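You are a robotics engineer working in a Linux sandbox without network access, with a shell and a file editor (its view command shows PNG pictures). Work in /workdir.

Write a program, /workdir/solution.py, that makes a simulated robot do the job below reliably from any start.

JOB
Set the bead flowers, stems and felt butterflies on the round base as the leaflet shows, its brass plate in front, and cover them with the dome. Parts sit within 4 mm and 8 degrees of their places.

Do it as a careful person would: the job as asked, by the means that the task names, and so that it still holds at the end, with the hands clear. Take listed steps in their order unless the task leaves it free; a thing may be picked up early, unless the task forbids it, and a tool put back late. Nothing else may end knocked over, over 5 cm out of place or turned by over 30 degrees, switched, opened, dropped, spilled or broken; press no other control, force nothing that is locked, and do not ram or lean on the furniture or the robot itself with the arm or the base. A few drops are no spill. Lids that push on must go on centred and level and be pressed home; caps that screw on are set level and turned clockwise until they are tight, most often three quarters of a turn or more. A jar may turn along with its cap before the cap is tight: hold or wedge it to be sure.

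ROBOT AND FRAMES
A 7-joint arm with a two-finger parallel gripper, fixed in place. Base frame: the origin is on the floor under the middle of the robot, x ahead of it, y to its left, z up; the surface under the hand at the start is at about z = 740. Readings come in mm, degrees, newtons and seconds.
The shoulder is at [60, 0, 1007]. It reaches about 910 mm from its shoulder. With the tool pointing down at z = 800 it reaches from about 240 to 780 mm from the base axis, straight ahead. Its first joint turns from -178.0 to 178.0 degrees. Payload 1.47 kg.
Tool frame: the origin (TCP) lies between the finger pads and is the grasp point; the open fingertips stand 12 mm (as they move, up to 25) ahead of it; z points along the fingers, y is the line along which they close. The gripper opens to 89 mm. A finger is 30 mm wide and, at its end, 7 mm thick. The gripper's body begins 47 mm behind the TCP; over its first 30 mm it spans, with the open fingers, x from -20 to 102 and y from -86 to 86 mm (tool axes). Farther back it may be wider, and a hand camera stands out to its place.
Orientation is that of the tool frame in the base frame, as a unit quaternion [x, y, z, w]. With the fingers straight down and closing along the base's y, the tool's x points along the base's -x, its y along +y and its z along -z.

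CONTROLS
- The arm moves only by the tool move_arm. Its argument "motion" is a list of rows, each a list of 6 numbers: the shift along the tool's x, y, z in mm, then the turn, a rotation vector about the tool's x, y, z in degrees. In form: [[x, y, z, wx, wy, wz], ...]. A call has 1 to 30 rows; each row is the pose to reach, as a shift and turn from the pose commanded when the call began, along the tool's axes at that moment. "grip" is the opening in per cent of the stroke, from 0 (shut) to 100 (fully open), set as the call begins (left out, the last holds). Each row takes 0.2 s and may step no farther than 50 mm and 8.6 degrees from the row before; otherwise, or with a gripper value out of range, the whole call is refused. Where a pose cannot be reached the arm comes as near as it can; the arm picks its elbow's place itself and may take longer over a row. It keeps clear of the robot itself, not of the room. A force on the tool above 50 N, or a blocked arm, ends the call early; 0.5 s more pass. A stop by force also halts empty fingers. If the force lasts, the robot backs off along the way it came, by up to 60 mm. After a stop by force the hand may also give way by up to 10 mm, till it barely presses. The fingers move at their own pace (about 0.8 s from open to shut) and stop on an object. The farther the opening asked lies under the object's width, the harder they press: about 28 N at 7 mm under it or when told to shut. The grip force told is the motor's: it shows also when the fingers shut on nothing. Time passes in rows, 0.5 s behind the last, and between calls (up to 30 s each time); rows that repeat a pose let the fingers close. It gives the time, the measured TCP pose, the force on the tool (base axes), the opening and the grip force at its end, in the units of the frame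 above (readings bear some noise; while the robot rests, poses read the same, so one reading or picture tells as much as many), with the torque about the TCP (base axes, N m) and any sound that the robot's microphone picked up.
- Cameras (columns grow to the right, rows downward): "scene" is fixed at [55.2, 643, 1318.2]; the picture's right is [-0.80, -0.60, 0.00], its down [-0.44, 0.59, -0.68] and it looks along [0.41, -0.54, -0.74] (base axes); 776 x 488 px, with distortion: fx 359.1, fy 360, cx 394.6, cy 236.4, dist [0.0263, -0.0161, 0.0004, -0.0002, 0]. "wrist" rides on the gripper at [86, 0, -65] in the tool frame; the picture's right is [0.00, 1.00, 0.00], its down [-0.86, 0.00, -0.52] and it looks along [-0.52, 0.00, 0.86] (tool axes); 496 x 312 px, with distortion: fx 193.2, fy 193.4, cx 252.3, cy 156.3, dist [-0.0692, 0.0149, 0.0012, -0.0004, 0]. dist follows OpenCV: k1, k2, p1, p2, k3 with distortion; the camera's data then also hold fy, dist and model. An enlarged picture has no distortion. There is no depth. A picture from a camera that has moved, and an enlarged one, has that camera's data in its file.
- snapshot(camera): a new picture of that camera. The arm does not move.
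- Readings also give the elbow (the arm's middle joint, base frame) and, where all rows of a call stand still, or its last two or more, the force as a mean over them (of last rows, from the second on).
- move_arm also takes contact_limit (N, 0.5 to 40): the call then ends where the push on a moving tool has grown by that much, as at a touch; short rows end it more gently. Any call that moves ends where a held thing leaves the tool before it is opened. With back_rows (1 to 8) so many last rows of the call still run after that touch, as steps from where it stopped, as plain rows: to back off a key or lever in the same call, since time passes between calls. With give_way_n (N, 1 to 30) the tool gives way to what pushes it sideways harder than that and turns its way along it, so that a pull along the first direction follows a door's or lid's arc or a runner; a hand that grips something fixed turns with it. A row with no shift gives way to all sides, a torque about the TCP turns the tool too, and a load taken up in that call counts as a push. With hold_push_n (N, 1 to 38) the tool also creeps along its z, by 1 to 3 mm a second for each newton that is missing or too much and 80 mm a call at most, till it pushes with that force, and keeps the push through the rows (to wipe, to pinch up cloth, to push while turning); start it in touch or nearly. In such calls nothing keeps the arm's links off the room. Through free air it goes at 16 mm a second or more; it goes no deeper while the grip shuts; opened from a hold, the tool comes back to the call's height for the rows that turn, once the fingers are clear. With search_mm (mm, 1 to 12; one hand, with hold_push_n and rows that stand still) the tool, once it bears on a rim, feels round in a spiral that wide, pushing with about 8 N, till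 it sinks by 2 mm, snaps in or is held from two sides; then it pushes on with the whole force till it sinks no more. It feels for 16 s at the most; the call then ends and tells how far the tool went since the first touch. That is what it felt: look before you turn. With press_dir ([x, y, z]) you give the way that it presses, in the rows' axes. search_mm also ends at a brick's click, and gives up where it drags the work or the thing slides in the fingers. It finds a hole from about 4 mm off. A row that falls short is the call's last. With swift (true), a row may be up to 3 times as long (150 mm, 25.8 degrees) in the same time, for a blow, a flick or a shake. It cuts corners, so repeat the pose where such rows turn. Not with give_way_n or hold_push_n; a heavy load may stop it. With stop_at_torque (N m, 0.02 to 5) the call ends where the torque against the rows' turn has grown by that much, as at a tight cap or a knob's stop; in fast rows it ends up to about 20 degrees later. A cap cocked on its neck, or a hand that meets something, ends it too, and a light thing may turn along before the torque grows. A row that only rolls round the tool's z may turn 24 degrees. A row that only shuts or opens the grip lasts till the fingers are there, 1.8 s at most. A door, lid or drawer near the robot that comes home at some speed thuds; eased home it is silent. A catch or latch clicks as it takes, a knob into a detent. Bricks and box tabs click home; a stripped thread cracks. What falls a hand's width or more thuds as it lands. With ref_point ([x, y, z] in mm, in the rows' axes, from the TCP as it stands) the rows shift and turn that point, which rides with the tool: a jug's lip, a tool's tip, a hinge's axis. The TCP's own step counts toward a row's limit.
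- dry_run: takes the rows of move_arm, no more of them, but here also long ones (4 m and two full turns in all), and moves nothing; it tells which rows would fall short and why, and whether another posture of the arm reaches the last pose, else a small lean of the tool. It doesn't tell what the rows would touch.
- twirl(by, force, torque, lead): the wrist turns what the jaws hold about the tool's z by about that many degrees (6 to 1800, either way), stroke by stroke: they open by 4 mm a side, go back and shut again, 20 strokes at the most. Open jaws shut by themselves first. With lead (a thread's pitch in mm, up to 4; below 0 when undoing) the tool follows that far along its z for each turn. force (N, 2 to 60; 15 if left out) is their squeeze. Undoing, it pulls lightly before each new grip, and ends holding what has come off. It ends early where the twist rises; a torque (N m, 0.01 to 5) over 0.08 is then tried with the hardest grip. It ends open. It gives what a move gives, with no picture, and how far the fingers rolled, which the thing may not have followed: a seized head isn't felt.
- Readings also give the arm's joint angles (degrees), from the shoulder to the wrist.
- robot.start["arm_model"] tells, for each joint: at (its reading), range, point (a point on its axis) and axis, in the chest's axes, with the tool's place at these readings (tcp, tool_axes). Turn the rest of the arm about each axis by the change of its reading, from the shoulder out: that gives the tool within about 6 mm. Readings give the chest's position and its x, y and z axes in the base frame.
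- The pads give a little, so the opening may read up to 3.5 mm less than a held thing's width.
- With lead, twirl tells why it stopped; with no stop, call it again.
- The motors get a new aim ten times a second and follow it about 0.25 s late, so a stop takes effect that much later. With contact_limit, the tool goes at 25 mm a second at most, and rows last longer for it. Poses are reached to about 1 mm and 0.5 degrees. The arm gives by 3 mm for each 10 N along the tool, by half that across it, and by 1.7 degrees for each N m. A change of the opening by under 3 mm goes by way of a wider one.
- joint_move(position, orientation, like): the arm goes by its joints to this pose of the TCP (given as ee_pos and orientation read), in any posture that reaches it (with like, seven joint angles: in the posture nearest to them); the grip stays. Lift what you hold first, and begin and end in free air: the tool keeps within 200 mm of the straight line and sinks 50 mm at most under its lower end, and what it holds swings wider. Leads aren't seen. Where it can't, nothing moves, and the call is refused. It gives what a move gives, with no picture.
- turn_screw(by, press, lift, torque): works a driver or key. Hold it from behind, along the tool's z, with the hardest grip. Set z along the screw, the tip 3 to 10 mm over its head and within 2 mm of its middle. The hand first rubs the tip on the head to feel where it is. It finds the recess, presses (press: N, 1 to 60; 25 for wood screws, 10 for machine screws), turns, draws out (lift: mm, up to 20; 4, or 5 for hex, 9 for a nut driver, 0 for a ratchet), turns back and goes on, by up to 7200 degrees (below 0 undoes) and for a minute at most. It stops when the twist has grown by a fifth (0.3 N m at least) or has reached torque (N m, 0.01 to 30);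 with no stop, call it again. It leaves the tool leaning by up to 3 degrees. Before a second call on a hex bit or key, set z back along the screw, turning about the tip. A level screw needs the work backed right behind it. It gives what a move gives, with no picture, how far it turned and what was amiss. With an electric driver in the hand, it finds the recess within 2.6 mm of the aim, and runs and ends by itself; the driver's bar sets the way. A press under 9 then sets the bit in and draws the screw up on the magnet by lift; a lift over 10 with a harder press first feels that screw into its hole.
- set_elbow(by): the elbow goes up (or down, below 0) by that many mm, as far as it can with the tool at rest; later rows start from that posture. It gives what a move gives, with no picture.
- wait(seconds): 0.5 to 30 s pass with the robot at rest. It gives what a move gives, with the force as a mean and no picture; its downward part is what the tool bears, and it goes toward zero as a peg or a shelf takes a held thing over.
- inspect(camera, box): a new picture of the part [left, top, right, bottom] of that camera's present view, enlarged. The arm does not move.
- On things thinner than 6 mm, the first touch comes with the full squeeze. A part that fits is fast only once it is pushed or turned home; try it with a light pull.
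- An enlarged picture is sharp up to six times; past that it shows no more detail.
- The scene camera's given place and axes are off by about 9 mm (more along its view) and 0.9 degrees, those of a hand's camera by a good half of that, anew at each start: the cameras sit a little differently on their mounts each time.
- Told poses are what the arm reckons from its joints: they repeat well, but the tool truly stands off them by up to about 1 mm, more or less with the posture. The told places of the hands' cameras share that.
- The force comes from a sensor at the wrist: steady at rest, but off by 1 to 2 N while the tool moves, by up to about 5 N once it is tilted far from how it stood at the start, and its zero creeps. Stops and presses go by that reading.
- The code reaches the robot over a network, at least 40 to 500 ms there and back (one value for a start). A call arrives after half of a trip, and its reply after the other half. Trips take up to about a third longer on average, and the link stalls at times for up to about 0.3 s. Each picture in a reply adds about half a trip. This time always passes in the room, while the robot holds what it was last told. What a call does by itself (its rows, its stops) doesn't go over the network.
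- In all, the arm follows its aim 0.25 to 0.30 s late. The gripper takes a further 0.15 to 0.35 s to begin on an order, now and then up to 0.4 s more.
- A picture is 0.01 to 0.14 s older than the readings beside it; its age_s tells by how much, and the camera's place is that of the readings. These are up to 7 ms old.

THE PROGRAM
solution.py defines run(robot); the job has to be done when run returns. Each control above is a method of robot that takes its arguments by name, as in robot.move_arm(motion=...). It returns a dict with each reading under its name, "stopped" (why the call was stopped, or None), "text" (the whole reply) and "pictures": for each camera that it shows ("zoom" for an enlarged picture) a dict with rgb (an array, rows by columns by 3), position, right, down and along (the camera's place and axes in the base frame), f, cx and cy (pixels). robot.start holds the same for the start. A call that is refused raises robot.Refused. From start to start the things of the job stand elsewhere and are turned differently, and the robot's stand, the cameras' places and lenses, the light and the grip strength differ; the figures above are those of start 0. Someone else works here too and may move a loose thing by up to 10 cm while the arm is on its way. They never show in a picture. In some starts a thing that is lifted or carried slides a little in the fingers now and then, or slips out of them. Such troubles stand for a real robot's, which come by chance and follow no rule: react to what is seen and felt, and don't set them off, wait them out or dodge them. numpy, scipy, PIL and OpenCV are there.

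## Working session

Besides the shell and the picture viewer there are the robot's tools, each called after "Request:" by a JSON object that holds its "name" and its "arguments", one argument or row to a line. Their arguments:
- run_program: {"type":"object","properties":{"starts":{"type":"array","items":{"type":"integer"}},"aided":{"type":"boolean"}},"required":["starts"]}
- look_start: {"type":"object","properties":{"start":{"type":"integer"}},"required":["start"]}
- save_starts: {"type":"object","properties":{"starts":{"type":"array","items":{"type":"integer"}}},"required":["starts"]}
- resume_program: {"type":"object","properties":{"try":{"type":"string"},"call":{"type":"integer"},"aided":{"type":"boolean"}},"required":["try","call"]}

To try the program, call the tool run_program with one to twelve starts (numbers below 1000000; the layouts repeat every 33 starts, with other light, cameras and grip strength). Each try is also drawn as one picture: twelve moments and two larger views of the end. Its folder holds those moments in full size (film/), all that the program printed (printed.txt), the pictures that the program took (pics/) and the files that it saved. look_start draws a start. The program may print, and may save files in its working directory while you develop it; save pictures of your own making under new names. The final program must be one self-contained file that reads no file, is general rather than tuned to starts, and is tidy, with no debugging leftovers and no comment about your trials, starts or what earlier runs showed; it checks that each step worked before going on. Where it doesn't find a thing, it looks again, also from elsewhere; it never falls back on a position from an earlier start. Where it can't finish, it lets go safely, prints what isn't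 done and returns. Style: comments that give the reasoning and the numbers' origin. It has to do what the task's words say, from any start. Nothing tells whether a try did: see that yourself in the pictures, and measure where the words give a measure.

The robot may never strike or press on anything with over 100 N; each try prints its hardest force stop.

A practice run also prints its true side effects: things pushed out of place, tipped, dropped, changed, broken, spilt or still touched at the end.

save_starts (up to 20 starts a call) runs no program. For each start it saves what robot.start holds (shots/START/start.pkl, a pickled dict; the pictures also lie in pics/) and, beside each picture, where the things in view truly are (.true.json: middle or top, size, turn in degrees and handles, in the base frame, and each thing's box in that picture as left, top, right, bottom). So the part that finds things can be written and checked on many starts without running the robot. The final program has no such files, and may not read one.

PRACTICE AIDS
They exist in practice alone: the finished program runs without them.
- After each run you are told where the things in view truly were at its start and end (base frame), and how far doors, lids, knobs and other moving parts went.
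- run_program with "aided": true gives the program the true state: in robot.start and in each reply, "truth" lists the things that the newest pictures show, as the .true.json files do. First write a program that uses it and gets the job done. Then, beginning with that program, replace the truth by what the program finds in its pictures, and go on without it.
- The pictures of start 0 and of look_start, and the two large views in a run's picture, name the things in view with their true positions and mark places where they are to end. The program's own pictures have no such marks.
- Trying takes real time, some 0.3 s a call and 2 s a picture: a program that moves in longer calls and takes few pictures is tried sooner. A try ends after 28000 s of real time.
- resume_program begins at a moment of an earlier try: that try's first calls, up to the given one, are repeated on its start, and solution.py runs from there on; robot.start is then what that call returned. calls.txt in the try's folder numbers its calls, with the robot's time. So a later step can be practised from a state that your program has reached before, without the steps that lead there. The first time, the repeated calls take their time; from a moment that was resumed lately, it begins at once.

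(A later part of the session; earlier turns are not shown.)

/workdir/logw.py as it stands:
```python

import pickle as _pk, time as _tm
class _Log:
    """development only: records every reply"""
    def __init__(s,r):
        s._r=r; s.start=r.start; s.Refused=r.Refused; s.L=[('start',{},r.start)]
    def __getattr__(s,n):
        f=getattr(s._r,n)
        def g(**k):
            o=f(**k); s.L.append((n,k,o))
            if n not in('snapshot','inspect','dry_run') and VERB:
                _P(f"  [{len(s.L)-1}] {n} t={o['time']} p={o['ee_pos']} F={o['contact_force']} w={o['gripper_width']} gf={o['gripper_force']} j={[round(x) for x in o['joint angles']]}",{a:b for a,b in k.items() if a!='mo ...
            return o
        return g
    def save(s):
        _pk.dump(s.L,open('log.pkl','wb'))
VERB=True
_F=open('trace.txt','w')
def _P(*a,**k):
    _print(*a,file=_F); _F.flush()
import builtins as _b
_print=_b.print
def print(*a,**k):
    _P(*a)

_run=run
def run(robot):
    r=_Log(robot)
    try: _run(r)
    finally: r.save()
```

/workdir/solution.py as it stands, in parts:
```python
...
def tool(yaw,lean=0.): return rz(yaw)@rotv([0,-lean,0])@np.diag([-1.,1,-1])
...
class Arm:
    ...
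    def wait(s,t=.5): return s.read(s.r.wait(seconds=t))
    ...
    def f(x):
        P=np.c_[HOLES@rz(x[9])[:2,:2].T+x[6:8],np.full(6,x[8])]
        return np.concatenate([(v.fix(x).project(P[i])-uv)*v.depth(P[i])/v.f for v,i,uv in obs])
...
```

View /workdir/m.png

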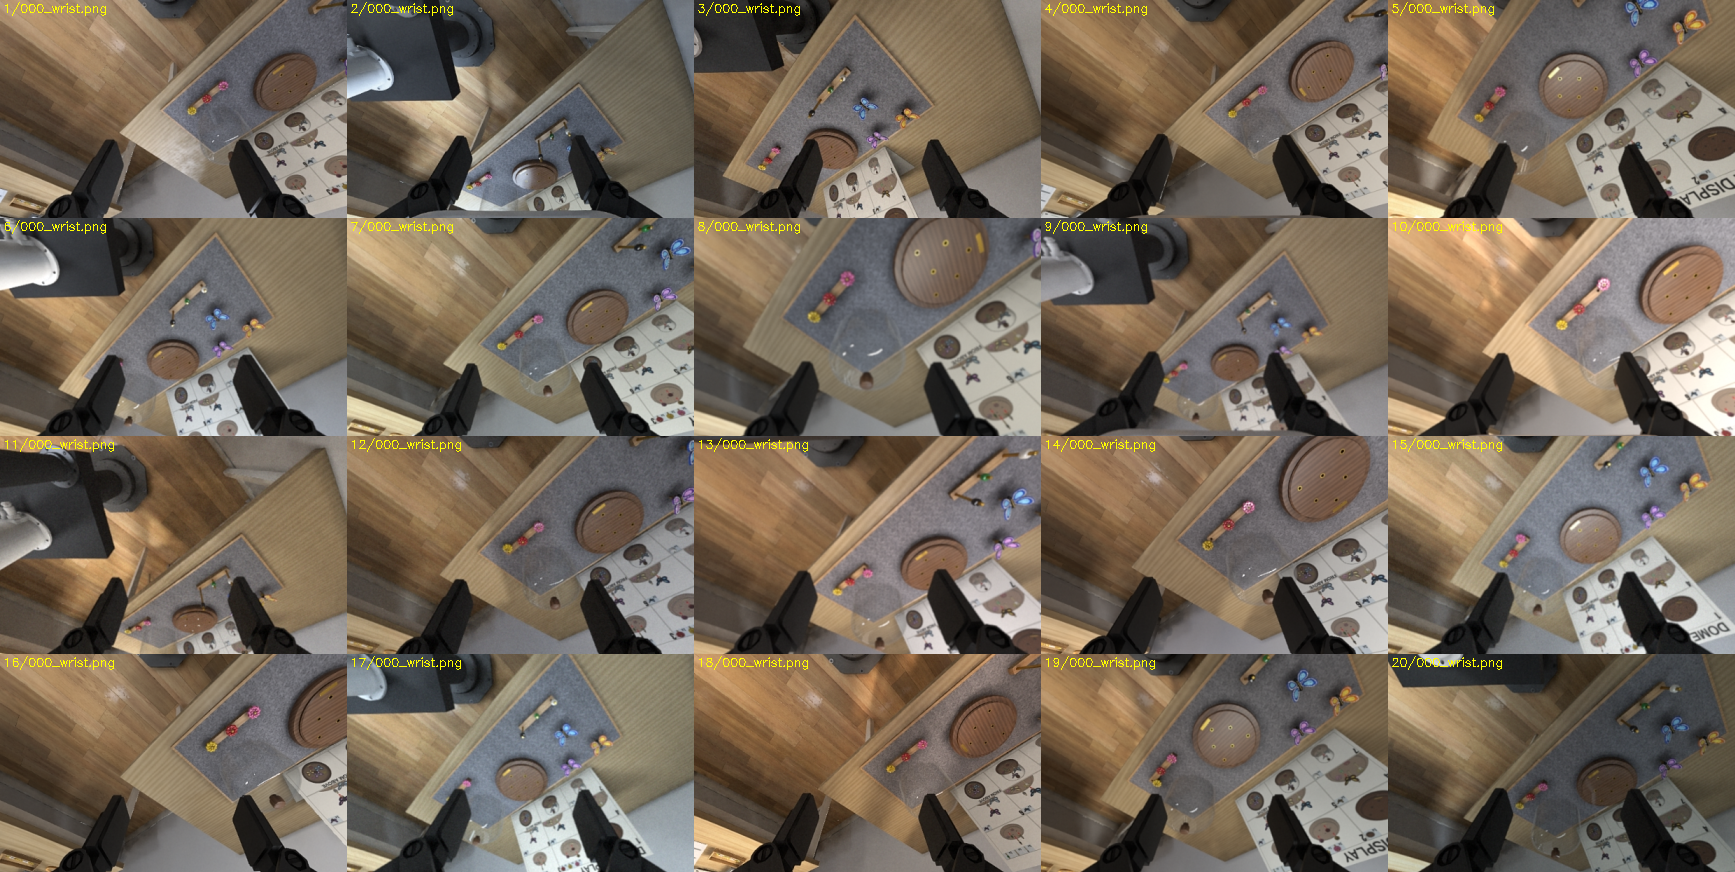

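```bash
cd /workdir; mkdir -p src; cat > src/p1_base.py <<'E'
"""Dome display: flowers, stems and butterflies go on the walnut base, and the dome over them.

Everything is found with the wrist camera. A part is looked at before it is gripped, measured
in the fingers before it is put down, and measured again once it has been let go.
Lengths are in mm, angles in degrees, forces in N.
"""
from collections import namedtuple

import cv2
import numpy as np
from scipy.ndimage import map_coordinates
from scipy.optimize import least_squares
from scipy.spatial.transform import Rotation


class Trouble(Exception):
    """A step did not work out; the text says what was seen or felt."""


# ---------------------------------------------------------------------------------- geometry

UP = np.array([0., 0., 1.])


def vec(*parts):
    return np.hstack(parts).astype(float)


def norm(v):
    return float(np.linalg.norm(v))


def unit(v):
    return v / np.maximum(np.linalg.norm(v, axis=-1, keepdims=True), 1e-9)


def wrap(angle):
    return (angle + 180) % 360 - 180


def rot(rotation_vector):
    return Rotation.from_rotvec(rotation_vector, degrees=True).as_matrix()


def rotvec(matrix):
    return Rotation.from_matrix(matrix).as_rotvec(degrees=True)


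def rz(angle):
    return rot([0, 0, angle])


def heading(angle):
    return rz(angle)[:, 0]


def bearing(v):
    return float(np.degrees(np.arctan2(v[1], v[0])))


def ring(radius, z=0., n=24):
    a = np.arange(n) * 2 * np.pi / n
    return np.c_[radius * np.cos(a), radius * np.sin(a), np.full(n, z)]


class Pose(namedtuple('Pose', 'p R')):
    """Place and axes of a frame; a @ b is b, given in a's frame, in the frame that a is given in."""

    def __matmul__(self, other):
        return Pose(self.p + self.R @ other.p, self.R @ other.R)

    def inverse(self):
        return Pose(-self.R.T @ self.p, self.R.T)

    def at(self, points):
        return np.asarray(points, float) @ self.R.T + self.p

    def shifted(self, by):
        return Pose(self.p + by, self.R)

    def raised_to(self, z):
        return Pose(vec(self.p[:2], z), self.R)

    @property
    def yaw(self):
        """Turn about the vertical of a frame that stands about upright."""
        return bearing([self.R[0, 0] + self.R[1, 1], self.R[1, 0] - self.R[0, 1]])

    @property
    def tilt(self):
        return float(np.degrees(np.arccos(np.clip(self.R[2, 2], -1, 1))))


def tool_axes(yaw, lean=0.):
    """Fingers down, the camera looking toward the bearing yaw, the fingers leaning that way too."""
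    return rz(yaw) @ rot([0, -lean, 0]) @ np.diag([-1., 1., -1.])


def tool_yaw(axes):
    return bearing(axes[:, 1]) - 90


def fingertip(opening):
    """The fingers swing on 55 mm links: their tips are 12 mm ahead of the TCP when open, 25 at most."""
    return 55 * np.sqrt(1 - ((opening / 2 - 9) / 55) ** 2) - 30


# ---------------------------------------------------------------------------------- camera

# The wrist camera's told place in the tool frame (columns: right, down, along).
MOUNT = Pose(vec(86.35, 0, -65.25), np.array([[0, -.85599, -.517], [1, 0, 0], [0, -.517, .85599]]))


class View:
    """A picture with its camera. mount_error (3 shifts, 3 turns) corrects the camera's told pose."""

    def __init__(self, picture, mount_error=(0,) * 6, gains=(1, 1, 1)):
        self.rgb = picture['rgb'].astype(np.float32) * np.float32(gains)
        self.f = vec(picture['f'], picture.get('fy') or picture['f'])
        self.centre = vec(picture['cx'], picture['cy'])
        self.dist = picture.get('dist')
        self.size = vec(self.rgb.shape[1::-1])
        axes = np.stack([picture[k] for k in ('right', 'down', 'along')], 1)
        self.told = Pose(vec(picture['position']), Rotation.from_matrix(axes).as_matrix())
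        self.tool = self.told @ MOUNT.inverse()
        self.correct(mount_error)

    def correct(self, mount_error):
        self.eye = self.told @ Pose(vec(mount_error[:3]), rot(mount_error[3:6]))
        return self

    def depth(self, points):
        return (points - self.eye.p) @ self.eye.R[:, 2]

    def project(self, points):
        q = (points - self.eye.p) @ self.eye.R
        z = np.maximum(q[..., 2], 1.)
        x, y = np.clip(q[..., 0] / z, -3, 3), np.clip(q[..., 1] / z, -3, 3)
        if self.dist is not None:
            k1, k2, p1, p2, k3 = self.dist
            r = np.minimum(x * x + y * y, 3.)
            g = 1 + r * (k1 + r * (k2 + r * k3))
            x, y = (x * g + 2 * p1 * x * y + p2 * (r + 2 * x * x),
                    y * g + p1 * (r + 2 * y * y) + 2 * p2 * x * y)
        return np.stack([x, y], -1) * self.f + self.centre

    def inside(self, pixels, margin=2):
        return ((pixels >= margin) & (pixels <= self.size - 1 - margin)).all(-1)

    def sample(self, image, pixels):
        """Values of an image of this view at an (n, m, 2) array of pixels; 0 off the picture."""
        return cv2.remap(image, pixels.astype(np.float32), None, cv2.INTER_LINEAR)


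def grid(centre, half, step):
    """Level square of points around centre, as a (rows, columns, 3) array; x grows with the column."""
    g = np.arange(-int(half / step), int(half / step) + 1) * float(step)
    x, y = np.meshgrid(g, g)
    return np.stack([x, y, 0 * x], -1) + centre

E
cat > src/p2_arm.py <<'E'

# ---------------------------------------------------------------------------------- arm

# From the arm model: the shoulder's place, the stretched length from there to the wrist joint,
# and the way from the wrist joint to the TCP across and along the tool.
SHOULDER = vec(60, 0, 1007)
ARM_LENGTH, WRIST_ACROSS, WRIST_ALONG = 649., 76., 247.
OPEN = 88.8
STILL = [0.] * 6


def posture(pose):
    """Distance from shoulder to wrist joint, and the last joint's angle, with the elbow straight up."""
    along = pose.R[:, 2]
    flange = pose.p - WRIST_ALONG * along - SHOULDER
    out = unit(flange * [1, 1, 0])
    across = unit(out - (out @ along) * along)
    roll = -bearing([across @ pose.R[:, 0], across @ pose.R[:, 1]])
    return norm(flange - WRIST_ACROSS * across), roll


def reachable(pose):
    """Keeps 12 mm off the stretched arm, and as far out as the task's 240 mm for the folded one."""
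    return 200 < posture(pose)[0] < ARM_LENGTH - 12 and norm(pose.p[:2]) > 250


class Arm:
    """Moves in the base frame, the grip in mm, and pictures with a corrected camera."""

    def __init__(self, robot):
        self.robot = robot
        self.lens = robot.start['pictures']['wrist']
        self.mount_error = np.zeros(6)
        self.gains = np.ones(3)
        self._read(robot.start)

    def _read(self, reply, aim=None):
        self.reply = reply
        self.opening = reply['gripper_width']
        self.force = vec(reply['contact_force'])
        self.torque = vec(reply['wrist_torque'])
        self.roll = reply['joint angles'][6]
        self.pose = Pose(vec(reply['ee_pos']), Rotation.from_quat(reply['orientation']).as_matrix())
        # Rows count from the commanded pose, so an aim that was reached beats the noisy reading.
        if aim and norm(aim.p - self.pose.p) < 1.2 and norm(rotvec(aim.R.T @ self.pose.R)) < .7:
            self.pose = aim
        return reply['stopped']

    def _send(self, poses, **options):
        back = self.pose.inverse()
        rows = [vec(q.p, rotvec(q.R)).tolist() for q in (back @ pose for pose in poses)]
        reply = self.robot.move_arm(motion=rows, **options)
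        return self._read(reply, None if reply['stopped'] else poses[-1])

    def _swing(self, goal):
        """Turn about the vertical on the way to goal, the way round that the last joint allows.

        The joint ends at 175 degrees; the arm makes up some 25 more by moving its elbow aside.
        """
        turn = wrap(tool_yaw(goal.R) - tool_yaw(self.pose.R))
        now = self.roll + wrap(posture(self.pose)[1] - self.roll)
        about = now - turn + wrap(bearing(goal.p - SHOULDER) - bearing(self.pose.p - SHOULDER))
        then = about + wrap(posture(goal)[1] - about)
        return turn + 360 * np.sign(then) * (abs(then) > 200)

    def go(self, goal, speed=200., turn_rate=35., **options):
        """Straight move that starts and ends softly. Returns why it was stopped, or None."""
        start, swing = self.pose, self._swing(goal)
        rest = rotvec(start.R.T @ rz(-swing) @ goal.R)
        angle, way = abs(swing) + norm(rest), norm(goal.p - start.p)
        # A row takes 0.2 s; one call takes 30 rows, two of which go to the soft start and end.
        rows = max(way / (.2 * speed), angle / (.2 * turn_rate), 1)
        calls = int(np.ceil(max(rows / 26, angle / 170)))
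        n = int(np.ceil(rows / calls)) + 2
        steps = np.minimum(np.minimum(np.arange(n), np.arange(n)[::-1]) * .34 + .33, 1) if n > 3 else np.ones(2)
        for call in range(calls):
            shares = (call + np.cumsum(steps) / steps.sum()) / calls
            stopped = self._send([Pose(start.p + s * (goal.p - start.p), rz(s * swing) @ start.R @ rot(s * rest))
                                  for s in shares], **options)
            if stopped:
                return stopped
        return None

    def move(self, goal, **options):
        """A move that has to arrive."""
        stopped = self.go(goal, **options)
        if stopped:
            raise Trouble('the arm was stopped: ' + stopped)

    def grip(self, opening):
        """Opening 0 squeezes with the full force."""
        return self._read(self.robot.move_arm(motion=[STILL], grip=percent(opening)), self.pose)

    def rest(self):
        self._read(self.robot.wait(seconds=.5), self.pose)

    def _view(self, picture):
        view = View(picture, self.mount_error, self.gains)
        self.pose = view.tool  # the camera's told pose is steadier than the TCP's
        return view

    def snapshot(self):
        return self._view(self.robot.snapshot(camera='wrist')['pictures']['wrist'])

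    def zoom(self, point, half):
        """Enlarged picture that shows half mm above and below the point."""
        eye = self.pose @ MOUNT
        wide = View(dict(self.lens, position=eye.p, right=eye.R[:, 0], down=eye.R[:, 1], along=eye.R[:, 2]),
                    self.mount_error)
        share = np.clip(2 * wide.f[1] * half / max(wide.depth(point), 1) / wide.size[1], 1 / 6, 1)
        reach = share * wide.size / 2
        middle = np.clip(wide.project(point), reach, wide.size - reach)
        box = [int(round(x)) for x in vec(middle - reach, middle + reach)]
        return self._view(self.robot.inspect(camera='wrist', box=box)['pictures']['zoom'])


def percent(opening):
    return float(np.clip(100 * opening / OPEN, 0, 100))

E
cat > tour.py <<'E'
NAMES=dict(red='red bead flower',yellow='yellow bead flower',pink='pink bead flower',short='short brass stem',medium='medium brass stem',long='long brass stem',orange='orange felt butterfly',blue='blue felt butterfly',purple='purple felt butterfly',dome='clear display dome',base='round walnut base')
def run(robot):
    a=Arm(robot); T={t['name']:t for t in robot.start['truth']}
    def tag(t): robot.L[-1][2]['tag']=t
    B=vec(T[NAMES['base']]['centre'][:2],780); rad=bearing(B-SHOULDER)
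    g=Pose(B+UP*230-heading(rad)*20,tool_axes(rad-45))
    a._read(robot.joint_move(position=g.p.tolist(),orientation=Rotation.from_matrix(g.R).as_quat().tolist(),like=[rad,15,0,95,0,80,-135]))
    a.zoom(B,120); tag('cal')
    for roll,lean,h,back in ((-145,20,140,100),(-75,-20,150,-20),(0,0,150,-40),(70,15,150,60),(140,-10,170,0)):
        y=rad-180-roll
        a.move(Pose(B+UP*h-heading(y)*back,tool_axes(y,lean))); a.zoom(B,85); tag('cal')
        if roll==0:
            a.move(Pose(B+UP*300+heading(45)*20,tool_axes(225))); a.snapshot(); tag('wide')
            for u in (-260,0,260): a.zoom(B+heading(-45)*u-heading(45)*50,175); tag('tile')
    T.update({t['name']:t for t in a.reply['truth']})
    for n in ('dome','yellow','red','pink','base','long','short','medium','blue','purple','orange'):
        t=T[NAMES[n]]; top=vec(t['centre'][:2],t['foot_top_z'][1])
        a.move(a.pose.raised_to(max(a.pose.p[2],960)))
        if n=='base':
            a.move(Pose(B+UP*230,tool_axes(15,30))); a.zoom(B+heading(45)*165+heading(-45)*100+UP*10,70); tag('leaf'); a.snapshot(); tag('leafwide')
            a.move(Pose(vec(B[:2]-120,1000),tool_axes(15))); continue
        if n in ('blue','purple','orange'): g=Pose(top+heading(45)*15+UP*55,tool_axes(45,28))
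        elif n=='dome': g=Pose(top+UP*50,tool_axes(bearing(top-SHOULDER)+25,20))
        elif n in ('long','short','medium'): g=Pose(vec(top[:2],max(top[2]+50,870)),tool_axes(bearing(top-SHOULDER)-40))
        else: g=Pose(top+UP*60,tool_axes(45))
        a.move(g.raised_to(max(960,g.p[2])),grip=100 if n in ('blue','purple','orange') else 60); a.move(g)
        a.zoom(top-UP*(t['size'][2]/2 if n!='dome' else 15),{'long':60,'medium':50}.get(n,40)); tag(n)
        if n in('red','short','purple','dome'): a.snapshot(); tag(n+'wide')
    a.move(a.pose.raised_to(930))
E
cat src/p1_base.py src/p2_arm.py tour.py logw.py > solution.py
```

```text
(no output)
```

Request:
{"name": "run_program", "arguments": {
  "starts": [2,3,10,11,15,20],
  "aided": true
}}

```text
start 2: the program crashed; ended at 58 s after 39 calls; force stops 0; side effects: none; picture: runs/010_start2/film.png
truly, at the start (base frame, mm): round walnut base middle [520.0, 484.0, 765.0], turned -45.0 degrees; red bead flower middle [569.0, 230.0, 765.0], turned -45.0 degrees; yellow bead flower middle [597.0, 184.0, 765.0], turned 118.0 degrees; pink bead flower middle [508.0, 286.0, 765.0], turned 27.0 degrees; short brass stem middle [272.0, 527.0, 776.0], turned -45.0 degrees; orange felt butterfly middle [354.0, 728.0, 781.0], turned -45.0 degrees; medium brass stem middle [233.0, 566.0, 788.0], turned -45.0 degrees; blue felt butterfly middle [322.0, 612.0, 781.0], turned -45.0 degrees; long brass stem middle [311.0, 488.0, 800.0], turned -45.0 degrees; purple felt butterfly middle [435.0, 647.0, 781.0], turned -45.0 degrees; clear display dome middle [693.0, 318.0, 831.0], turned -45.0 degrees
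truly, at the end (base frame, mm): round walnut base middle [520.0, 484.0, 765.0], turned -45.0 degrees; red bead flower middle [569.0, 230.0, 765.0], turned -45.0 degrees; yellow bead flower middle [597.0, 184.0, 765.0], turned 118.0 degrees; pink bead flower middle [508.0, 286.0, 765.0], turned 27.0 degrees; short brass stem middle [272.0, 527.0, 776.0], turned -45.0 degrees; orange felt butterfly middle [354.0, 728.0, 781.0], turned -45.0 degrees; medium brass stem middle [233.0, 566.0, 788.0], turned -45.0 degrees; blue felt butterfly middle [322.0, 612.0, 781.0], turned -45.0 degrees; long brass stem middle [311.0, 488.0, 800.0], turned -45.0 degrees; purple felt butterfly middle [435.0, 647.0, 781.0], turned -45.0 degrees; clear display dome middle [693.0, 318.0, 831.0], turned -45.0 degrees; grey bead board middle [484.0, 449.0, 757.0], turned -45.0 degrees; dome display leaflet middle [681.0, 655.0, 873.0], turned -40.0 degrees
Traceback (most recent call last):
  File "solution.py", line 337, in run
    try: _run(r)
         ~~~~^^^
  File "solution.py", line 299, in run
    a.move(Pose(B+UP*230,tool_axes(15,30))); a.zoom(B+heading(45)*165+heading(-45)*100+UP*10,70); tag('leaf'); a.snapshot(); tag('leafwide')
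    ~~~~~~^^^^^^^^^^^^^^^^^^^^^^^^^^^^^^^^^
  File "solution.py", line 246, in move
    stopped = self.go(goal, **options)
  File "solution.py", line 238, in go
    stopped = self._send([Pose(start.p + s * (goal.p - start.p), rz(s * swing) @ start.R @ rot(s * rest))
  File "solution.py", line 212, in _send
    reply = self.robot.move_arm(motion=rows, **options)
  File "solution.py", line 318, in g
    o=f(**k); s.L.append((n,k,o))
Refused: row 1 steps farther than a row can; nothing moved

start 3: the program ran to its end; ended at 129 s after 69 calls; force stops 0; side effects: none; picture: runs/010_start3/film.png
truly, at the start (base frame, mm): round walnut base middle [449.0, 343.0, 765.0], turned -45.0 degrees; red bead flower middle [499.0, 88.0, 765.0], turned -45.0 degrees; yellow bead flower middle [544.0, 43.0, 765.0], turned -45.0 degrees; pink bead flower middle [442.0, 142.0, 765.0], turned 179.0 degrees; short brass stem middle [201.0, 385.0, 776.0], turned -45.0 degrees; orange felt butterfly middle [283.0, 587.0, 781.0], turned -45.0 degrees; medium brass stem middle [163.0, 424.0, 788.0], turned -45.0 degrees; blue felt butterfly middle [251.0, 470.0, 781.0], turned -45.0 degrees; long brass stem middle [240.0, 347.0, 800.0], turned -45.0 degrees; purple felt butterfly middle [364.0, 506.0, 781.0], turned -45.0 degrees; clear display dome middle [622.0, 177.0, 831.0], turned -45.0 degrees; grey bead board middle [414.0, 308.0, 757.0], turned -45.0 degrees
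truly, at the end (base frame, mm): round walnut base middle [449.0, 343.0, 765.0], turned -45.0 degrees; red bead flower middle [499.0, 88.0, 765.0], turned -45.0 degrees; yellow bead flower middle [544.0, 43.0, 765.0], turned -45.0 degrees; pink bead flower middle [442.0, 142.0, 765.0], turned 179.0 degrees; short brass stem middle [201.0, 385.0, 776.0], turned -45.0 degrees; orange felt butterfly middle [283.0, 587.0, 781.0], turned -45.0 degrees; medium brass stem middle [163.0, 424.0, 788.0], turned -45.0 degrees; blue felt butterfly middle [251.0, 470.0, 781.0], turned -45.0 degrees; long brass stem middle [240.0, 347.0, 800.0], turned -45.0 degrees; purple felt butterfly middle [364.0, 506.0, 781.0], turned -45.0 degrees; clear display dome middle [622.0, 177.0, 831.0], turned -45.0 degrees; grey bead board middle [414.0, 308.0, 757.0], turned -45.0 degrees; dome display leaflet middle [661.0, 465.0, 873.0], turned -43.0 degrees

start 10: the program ran to its end; ended at 107 s after 69 calls; force stops 0; side effects: none; picture: runs/010_start10/film.png
truly, at the start (base frame, mm): round walnut base middle [378.0, 414.0, 765.0], turned -45.0 degrees; red bead flower middle [428.0, 159.0, 765.0], turned -45.0 degrees; yellow bead flower middle [474.0, 113.0, 765.0], turned -45.0 degrees; pink bead flower middle [364.0, 214.0, 765.0], turned -162.0 degrees; short brass stem middle [117.0, 443.0, 776.0], turned -139.0 degrees; orange felt butterfly middle [212.0, 658.0, 781.0], turned -45.0 degrees; medium brass stem middle [92.0, 495.0, 788.0], turned -45.0 degrees; blue felt butterfly middle [180.0, 541.0, 781.0], turned -45.0 degrees; long brass stem middle [170.0, 417.0, 800.0], turned -45.0 degrees; purple felt butterfly middle [293.0, 576.0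, 781.0], turned -45.0 degrees; clear display dome middle [551.0, 248.0, 831.0], turned -45.0 degrees; grey bead board middle [343.0, 378.0, 757.0], turned -45.0 degrees
truly, at the end (base frame, mm): round walnut base middle [378.0, 414.0, 765.0], turned -45.0 degrees; red bead flower middle [428.0, 159.0, 765.0], turned -45.0 degrees; yellow bead flower middle [474.0, 113.0, 765.0], turned -45.0 degrees; pink bead flower middle [364.0, 214.0, 765.0], turned -162.0 degrees; short brass stem middle [117.0, 443.0, 776.0], turned -139.0 degrees; orange felt butterfly middle [212.0, 658.0, 781.0], turned -45.0 degrees; medium brass stem middle [92.0, 495.0, 788.0], turned -45.0 degrees; blue felt butterfly middle [180.0, 541.0, 781.0], turned -45.0 degrees; long brass stem middle [170.0, 417.0, 800.0], turned -45.0 degrees; purple felt butterfly middle [293.0, 576.0, 781.0], turned -45.0 degrees; clear display dome middle [551.0, 248.0, 831.0], turned -45.0 degrees; grey bead board middle [343.0, 378.0, 757.0], turned -45.0 degrees; dome display leaflet middle [589.0, 515.0, 873.0], turned -46.0 degrees

start 11: the program crashed; ended at 52 s after 39 calls; force stops 0; side effects: none; picture: runs/010_start11/film.png
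truly, at the start (base frame, mm): round walnut base middle [484.0, 520.0, 765.0], turned -45.0 degrees; red bead flower middle [534.0, 265.0, 765.0], turned -45.0 degrees; yellow bead flower middle [567.0, 209.0, 765.0], turned -148.0 degrees; pink bead flower middle [488.0, 311.0, 765.0], turned -45.0 degrees; short brass stem middle [237.0, 562.0, 776.0], turned -45.0 degrees; orange felt butterfly middle [318.0, 764.0, 781.0], turned -45.0 degrees; medium brass stem middle [198.0, 601.0, 788.0], turned -45.0 degrees; blue felt butterfly middle [286.0, 647.0, 781.0], turned -45.0 degrees; long brass stem middle [276.0, 523.0, 800.0], turned -45.0 degrees; purple felt butterfly middle [400.0, 682.0, 781.0], turned -45.0 degrees; clear display dome middle [658.0, 354.0, 831.0], turned -45.0 degrees
truly, at the end (base frame, mm): round walnut base middle [484.0, 520.0, 765.0], turned -45.0 degrees; red bead flower middle [534.0, 265.0, 765.0], turned -45.0 degrees; yellow bead flower middle [567.0, 209.0, 765.0], turned -148.0 degrees; pink bead flower middle [488.0, 311.0, 765.0], turned -45.0 degrees; short brass stem middle [237.0, 562.0, 776.0], turned -45.0 degrees; orange felt butterfly middle [318.0, 764.0, 781.0], turned -45.0 degrees; medium brass stem middle [198.0, 601.0, 788.0], turned -45.0 degrees; blue felt butterfly middle [286.0, 647.0, 781.0], turned -45.0 degrees; long brass stem middle [276.0, 523.0, 800.0], turned -45.0 degrees; purple felt butterfly middle [400.0, 682.0, 781.0], turned -45.0 degrees; clear display dome middle [658.0, 354.0, 831.0], turned -45.0 degrees; grey bead board middle [449.0, 484.0, 757.0], turned -45.0 degrees; dome display leaflet middle [680.0, 648.0, 873.0], turned -44.0 degrees
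Traceback (most recent call last):
  File "solution.py", line 337, in run
    try: _run(r)
         ~~~~^^^
  File "solution.py", line 299, in run
    a.move(Pose(B+UP*230,tool_axes(15,30))); a.zoom(B+heading(45)*165+heading(-45)*100+UP*10,70); tag('leaf'); a.snapshot(); tag('leafwide')
    ~~~~~~^^^^^^^^^^^^^^^^^^^^^^^^^^^^^^^^^
  File "solution.py", line 246, in move
    stopped = self.go(goal, **options)
  File "solution.py", line 238, in go
    stopped = self._send([Pose(start.p + s * (goal.p - start.p), rz(s * swing) @ start.R @ rot(s * rest))
  File "solution.py", line 212, in _send
    reply = self.robot.move_arm(motion=rows, **options)
  File "solution.py", line 318, in g
    o=f(**k); s.L.append((n,k,o))
Refused: row 1 steps farther than a row can; nothing moved

start 15: the program ran to its end; ended at 93 s after 69 calls; force stops 0; side effects: none; picture: runs/010_start15/film.png
truly, at the start (base frame, mm): round walnut base middle [520.0, 343.0, 765.0], turned -45.0 degrees; red bead flower middle [569.0, 88.0, 765.0], turned -45.0 degrees; yellow bead flower middle [615.0, 43.0, 765.0], turned -45.0 degrees; pink bead flower middle [513.0, 122.0, 765.0], turned 124.0 degrees; short brass stem middle [272.0, 385.0, 776.0], turned -45.0 degrees; orange felt butterfly middle [354.0, 587.0, 781.0], turned -45.0 degrees; medium brass stem middle [233.0, 424.0, 788.0], turned -45.0 degrees; blue felt butterfly middle [322.0, 470.0, 781.0], turned -45.0 degrees; long brass stem middle [311.0, 347.0, 800.0], turned -45.0 degrees; purple felt butterfly middle [435.0, 506.0, 781.0], turned -45.0 degrees; clear display dome middle [693.0, 177.0, 831.0], turned -45.0 degrees; grey bead board middle [484.0, 308.0, 757.0], turned -45.0 degrees
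truly, at the end (base frame, mm): round walnut base middle [520.0, 343.0, 765.0], turned -45.0 degrees; red bead flower middle [569.0, 88.0, 765.0], turned -45.0 degrees; yellow bead flower middle [615.0, 43.0, 765.0], turned -45.0 degrees; pink bead flower middle [513.0, 122.0, 765.0], turned 124.0 degrees; short brass stem middle [272.0, 385.0, 776.0], turned -45.0 degrees; orange felt butterfly middle [354.0, 587.0, 781.0], turned -45.0 degrees; medium brass stem middle [233.0, 424.0, 788.0], turned -45.0 degrees; blue felt butterfly middle [322.0, 470.0, 781.0], turned -45.0 degrees; long brass stem middle [311.0, 347.0, 800.0], turned -45.0 degrees; purple felt butterfly middle [435.0, 506.0, 781.0], turned -45.0 degrees; clear display dome middle [693.0, 177.0, 831.0], turned -45.0 degrees; grey bead board middle [484.0, 308.0, 757.0], turned -45.0 degrees; dome display leaflet middle [731.0, 469.0, 873.0], turned -47.0 degrees

start 20: the program ran to its end; ended at 96 s after 69 calls; force stops 0; side effects: none; picture: runs/010_start20/film.png
truly, at the start (base frame, mm): round walnut base middle [449.0, 414.0, 765.0], turned -45.0 degrees; red bead flower middle [498.0, 159.0, 765.0], turned -45.0 degrees; yellow bead flower middle [544.0, 113.0, 765.0], turned -45.0 degrees; pink bead flower middle [453.0, 205.0, 765.0], turned -45.0 degrees; short brass stem middle [201.0, 456.0, 776.0], turned -45.0 degrees; orange felt butterfly middle [283.0, 658.0, 781.0], turned -45.0 degrees; medium brass stem middle [163.0, 495.0, 788.0], turned -45.0 degrees; blue felt butterfly middle [251.0, 541.0, 781.0], turned -45.0 degrees; long brass stem middle [240.0, 417.0, 800.0], turned -45.0 degrees; purple felt butterfly middle [364.0, 576.0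, 781.0], turned -45.0 degrees; clear display dome middle [622.0, 248.0, 831.0], turned -45.0 degrees; grey bead board middle [414.0, 378.0, 757.0], turned -45.0 degrees
truly, at the end (base frame, mm): round walnut base middle [449.0, 414.0, 765.0], turned -45.0 degrees; red bead flower middle [498.0, 159.0, 765.0], turned -45.0 degrees; yellow bead flower middle [544.0, 113.0, 765.0], turned -45.0 degrees; pink bead flower middle [453.0, 205.0, 765.0], turned -45.0 degrees; short brass stem middle [201.0, 456.0, 776.0], turned -45.0 degrees; orange felt butterfly middle [283.0, 658.0, 781.0], turned -45.0 degrees; medium brass stem middle [163.0, 495.0, 788.0], turned -45.0 degrees; blue felt butterfly middle [251.0, 541.0, 781.0], turned -45.0 degrees; long brass stem middle [240.0, 417.0, 800.0], turned -45.0 degrees; purple felt butterfly middle [364.0, 576.0, 781.0], turned -45.0 degrees; clear display dome middle [622.0, 248.0, 831.0], turned -45.0 degrees; grey bead board middle [414.0, 378.0, 757.0], turned -45.0 degrees; dome display leaflet middle [646.0, 547.0, 873.0], turned -46.0 degrees
```

```bash
cd /workdir; tail -4 runs/010_start2/trace.txt | cut -c1-200; tail -2 runs/010_start11/trace.txt | cut -c1-200; echo; sed 's/F=.*j=/j=/;s/move_arm//' runs/010_start3/trace.txt | cut -c1-110 | awk 'NR%3==0'
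```

```text
  [34] move_arm t=46.6 p=[508.7, 286.0, 841.6] F=[-0.1, 0.1, -0.1] w=52.8 gf=0.1 j=[55, 22, -24, 112, 12, 48, 159] {} 
  [36] move_arm t=48.6 p=[508.1, 286.1, 959.8] F=[0.5, 0.0, -0.4] w=52.8 gf=0.1 j=[56, 13, -26, 103, 6, 65, 163] {} 
  [37] move_arm t=53.5 p=[512.2, 352.5, 976.4] F=[0.0, 0.4, -0.2] w=52.8 gf=0.1 j=[44, 25, -12, 83, 14, 79, 54] {} 
  [38] move_arm t=57.3 p=[514.0, 400.8, 987.7] F=[0.2, 0.3, 0.2] w=52.8 gf=0.0 j=[44, 59, -1, 21, -4, 116, -15] {} 
  [37] move_arm t=48.7 p=[486.4, 380.7, 976.3] F=[-0.2, 0.2, 0.2] w=52.8 gf=0.0 j=[53, 24, -19, 84, 17, 78, 56] {} 
  [38] move_arm t=52.3 p=[484.7, 429.9, 987.2] F=[-0.6, 0.4, 0.4] w=52.8 gf=0.1 j=[48, 55, -6, 28, 2, 113, -10] {} 

  [5]  t=12.1 p=[457.9, 325.0, 930.9] j=[28, 9, 4, 114, 23, 57, -98] {} 
  [14]  t=27.3 p=[502.3, 313.5, 930.8] j=[32, 22, -2, 94, 14, 73, 54] {} 
  [19]  t=38.1 p=[622.3, 177.9, 961.2] j=[31, 12, -17, 110, 19, 42, 140] {'grip': 60} 
  [24]  t=45.1 p=[544.0, 43.0, 959.6] j=[27, 4, -23, 114, 2, 63, 139] {'grip': 60} 
  [28]  t=51.9 p=[498.6, 89.5, 959.8] j=[33, -4, -21, 122, -2, 62, 148] {'grip': 60} 
  [33]  t=59.4 p=[441.5, 143.0, 959.4] j=[35, -12, -13, 130, -4, 61, 158] {'grip': 60} 
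  [37]  t=69.3 p=[444.7, 209.4, 976.1] j=[46, -1, -21, 116, 8, 72, 47] {} 
  [42]  t=83.2 p=[328.2, 223.6, 999.2] j=[60, -26, -18, 136, -8, 70, -148] {} 
  [45]  t=89.0 p=[240.6, 346.9, 898.6] j=[69, -10, -6, 139, -1, 51, -139] {} 
  [49]  t=95.5 p=[201.2, 385.5, 870.0] j=[71, -3, -1, 138, -1, 46, -139] {} 
  [54]  t=102.8 p=[162.8, 424.0, 875.2] j=[72, 1, 4, 132, 0, 47, -140] {} 
  [58]  t=110.3 p=[261.7, 481.1, 853.7] j=[72, 9, -7, 136, -44, 12, -118] {} 
  [62]  t=118.0 p=[373.4, 516.2, 852.3] j=[68, 21, -9, 121, -19, 12, -148] {} 
  [67]  t=125.8 p=[292.0, 597.9, 852.3] j=[75, 27, -6, 110, -26, 19, -132] {} 
```

```bash
cd /workdir && ls && ls src runs && cat src/p1_base.py
```

```text
cal0.py
core0.py
lib0.py
logw.py
m.png
m2.png
m3.png
meas.py
mont.py
pics
runs
shots
solution.py
src
start0
tab.py
tour.py
runs:
002_start1
004_start4
005_start0
006_start0
007_start0
007_start5
007_start8
008_start5
009_start5
010_start10
010_start11
010_start15
010_start2
010_start20
010_start3

src:
p1_base.py
p2_arm.py
"""Dome display: flowers, stems and butterflies go on the walnut base, and the dome over them.

Everything is found with the wrist camera. A part is looked at before it is gripped, measured
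in the fingers before it is put down, and measured again once it has been let go.
Lengths are in mm, angles in degrees, forces in N.
"""
from collections import namedtuple

import cv2
import numpy as np
from scipy.ndimage import map_coordinates
from scipy.optimize import least_squares
from scipy.spatial.transform import Rotation


class Trouble(Exception):
    """A step did not work out; the text says what was seen or felt."""


# ---------------------------------------------------------------------------------- geometry

UP = np.array([0., 0., 1.])


def vec(*parts):
    return np.hstack(parts).astype(float)


def norm(v):
    return float(np.linalg.norm(v))


def unit(v):
    return v / np.maximum(np.linalg.norm(v, axis=-1, keepdims=True), 1e-9)


def wrap(angle):
    return (angle + 180) % 360 - 180


def rot(rotation_vector):
    return Rotation.from_rotvec(rotation_vector, degrees=True).as_matrix()


def rotvec(matrix):
    return Rotation.from_matrix(matrix).as_rotvec(degrees=True)


def rz(angle):
    return rot([0, 0, angle])


def heading(angle):
    return rz(angle)[:, 0]


def bearing(v):
    return float(np.degrees(np.arctan2(v[1], v[0])))


def ring(radius, z=0., n=24):
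    a = np.arange(n) * 2 * np.pi / n
    return np.c_[radius * np.cos(a), radius * np.sin(a), np.full(n, z)]


class Pose(namedtuple('Pose', 'p R')):
    """Place and axes of a frame; a @ b is b, given in a's frame, in the frame that a is given in."""

    def __matmul__(self, other):
        return Pose(self.p + self.R @ other.p, self.R @ other.R)

    def inverse(self):
        return Pose(-self.R.T @ self.p, self.R.T)

    def at(self, points):
        return np.asarray(points, float) @ self.R.T + self.p

    def shifted(self, by):
        return Pose(self.p + by, self.R)

    def raised_to(self, z):
        return Pose(vec(self.p[:2], z), self.R)

    @property
    def yaw(self):
        """Turn about the vertical of a frame that stands about upright."""
        return bearing([self.R[0, 0] + self.R[1, 1], self.R[1, 0] - self.R[0, 1]])

    @property
    def tilt(self):
        return float(np.degrees(np.arccos(np.clip(self.R[2, 2], -1, 1))))


def tool_axes(yaw, lean=0.):
    """Fingers down, the camera looking toward the bearing yaw, the fingers leaning that way too."""
    return rz(yaw) @ rot([0, -lean, 0]) @ np.diag([-1., 1., -1.])


def tool_yaw(axes):
    return bearing(axes[:, 1]) - 90


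def fingertip(opening):
    """The fingers swing on 55 mm links: their tips are 12 mm ahead of the TCP when open, 25 at most."""
    return 55 * np.sqrt(1 - ((opening / 2 - 9) / 55) ** 2) - 30


# ---------------------------------------------------------------------------------- camera

# The wrist camera's told place in the tool frame (columns: right, down, along).
MOUNT = Pose(vec(86.35, 0, -65.25), np.array([[0, -.85599, -.517], [1, 0, 0], [0, -.517, .85599]]))


class View:
    """A picture with its camera. mount_error (3 shifts, 3 turns) corrects the camera's told pose."""

    def __init__(self, picture, mount_error=(0,) * 6, gains=(1, 1, 1)):
        self.rgb = picture['rgb'].astype(np.float32) * np.float32(gains)
        self.f = vec(picture['f'], picture.get('fy') or picture['f'])
        self.centre = vec(picture['cx'], picture['cy'])
        self.dist = picture.get('dist')
        self.size = vec(self.rgb.shape[1::-1])
        axes = np.stack([picture[k] for k in ('right', 'down', 'along')], 1)
        self.told = Pose(vec(picture['position']), Rotation.from_matrix(axes).as_matrix())
        self.tool = self.told @ MOUNT.inverse()
        self.correct(mount_error)

    def correct(self, mount_error):
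        self.eye = self.told @ Pose(vec(mount_error[:3]), rot(mount_error[3:6]))
        return self

    def depth(self, points):
        return (points - self.eye.p) @ self.eye.R[:, 2]

    def project(self, points):
        q = (points - self.eye.p) @ self.eye.R
        z = np.maximum(q[..., 2], 1.)
        x, y = np.clip(q[..., 0] / z, -3, 3), np.clip(q[..., 1] / z, -3, 3)
        if self.dist is not None:
            k1, k2, p1, p2, k3 = self.dist
            r = np.minimum(x * x + y * y, 3.)
            g = 1 + r * (k1 + r * (k2 + r * k3))
            x, y = (x * g + 2 * p1 * x * y + p2 * (r + 2 * x * x),
                    y * g + p1 * (r + 2 * y * y) + 2 * p2 * x * y)
        return np.stack([x, y], -1) * self.f + self.centre

    def inside(self, pixels, margin=2):
        return ((pixels >= margin) & (pixels <= self.size - 1 - margin)).all(-1)

    def sample(self, image, pixels):
        """Values of an image of this view at an (n, m, 2) array of pixels; 0 off the picture."""
        return cv2.remap(image, pixels.astype(np.float32), None, cv2.INTER_LINEAR)


def grid(centre, half, step):
    """Level square of points around centre, as a (rows, columns, 3) array; x grows with the column."""
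    g = np.arange(-int(half / step), int(half / step) + 1) * float(step)
    x, y = np.meshgrid(g, g)
    return np.stack([x, y, 0 * x], -1) + centre
```

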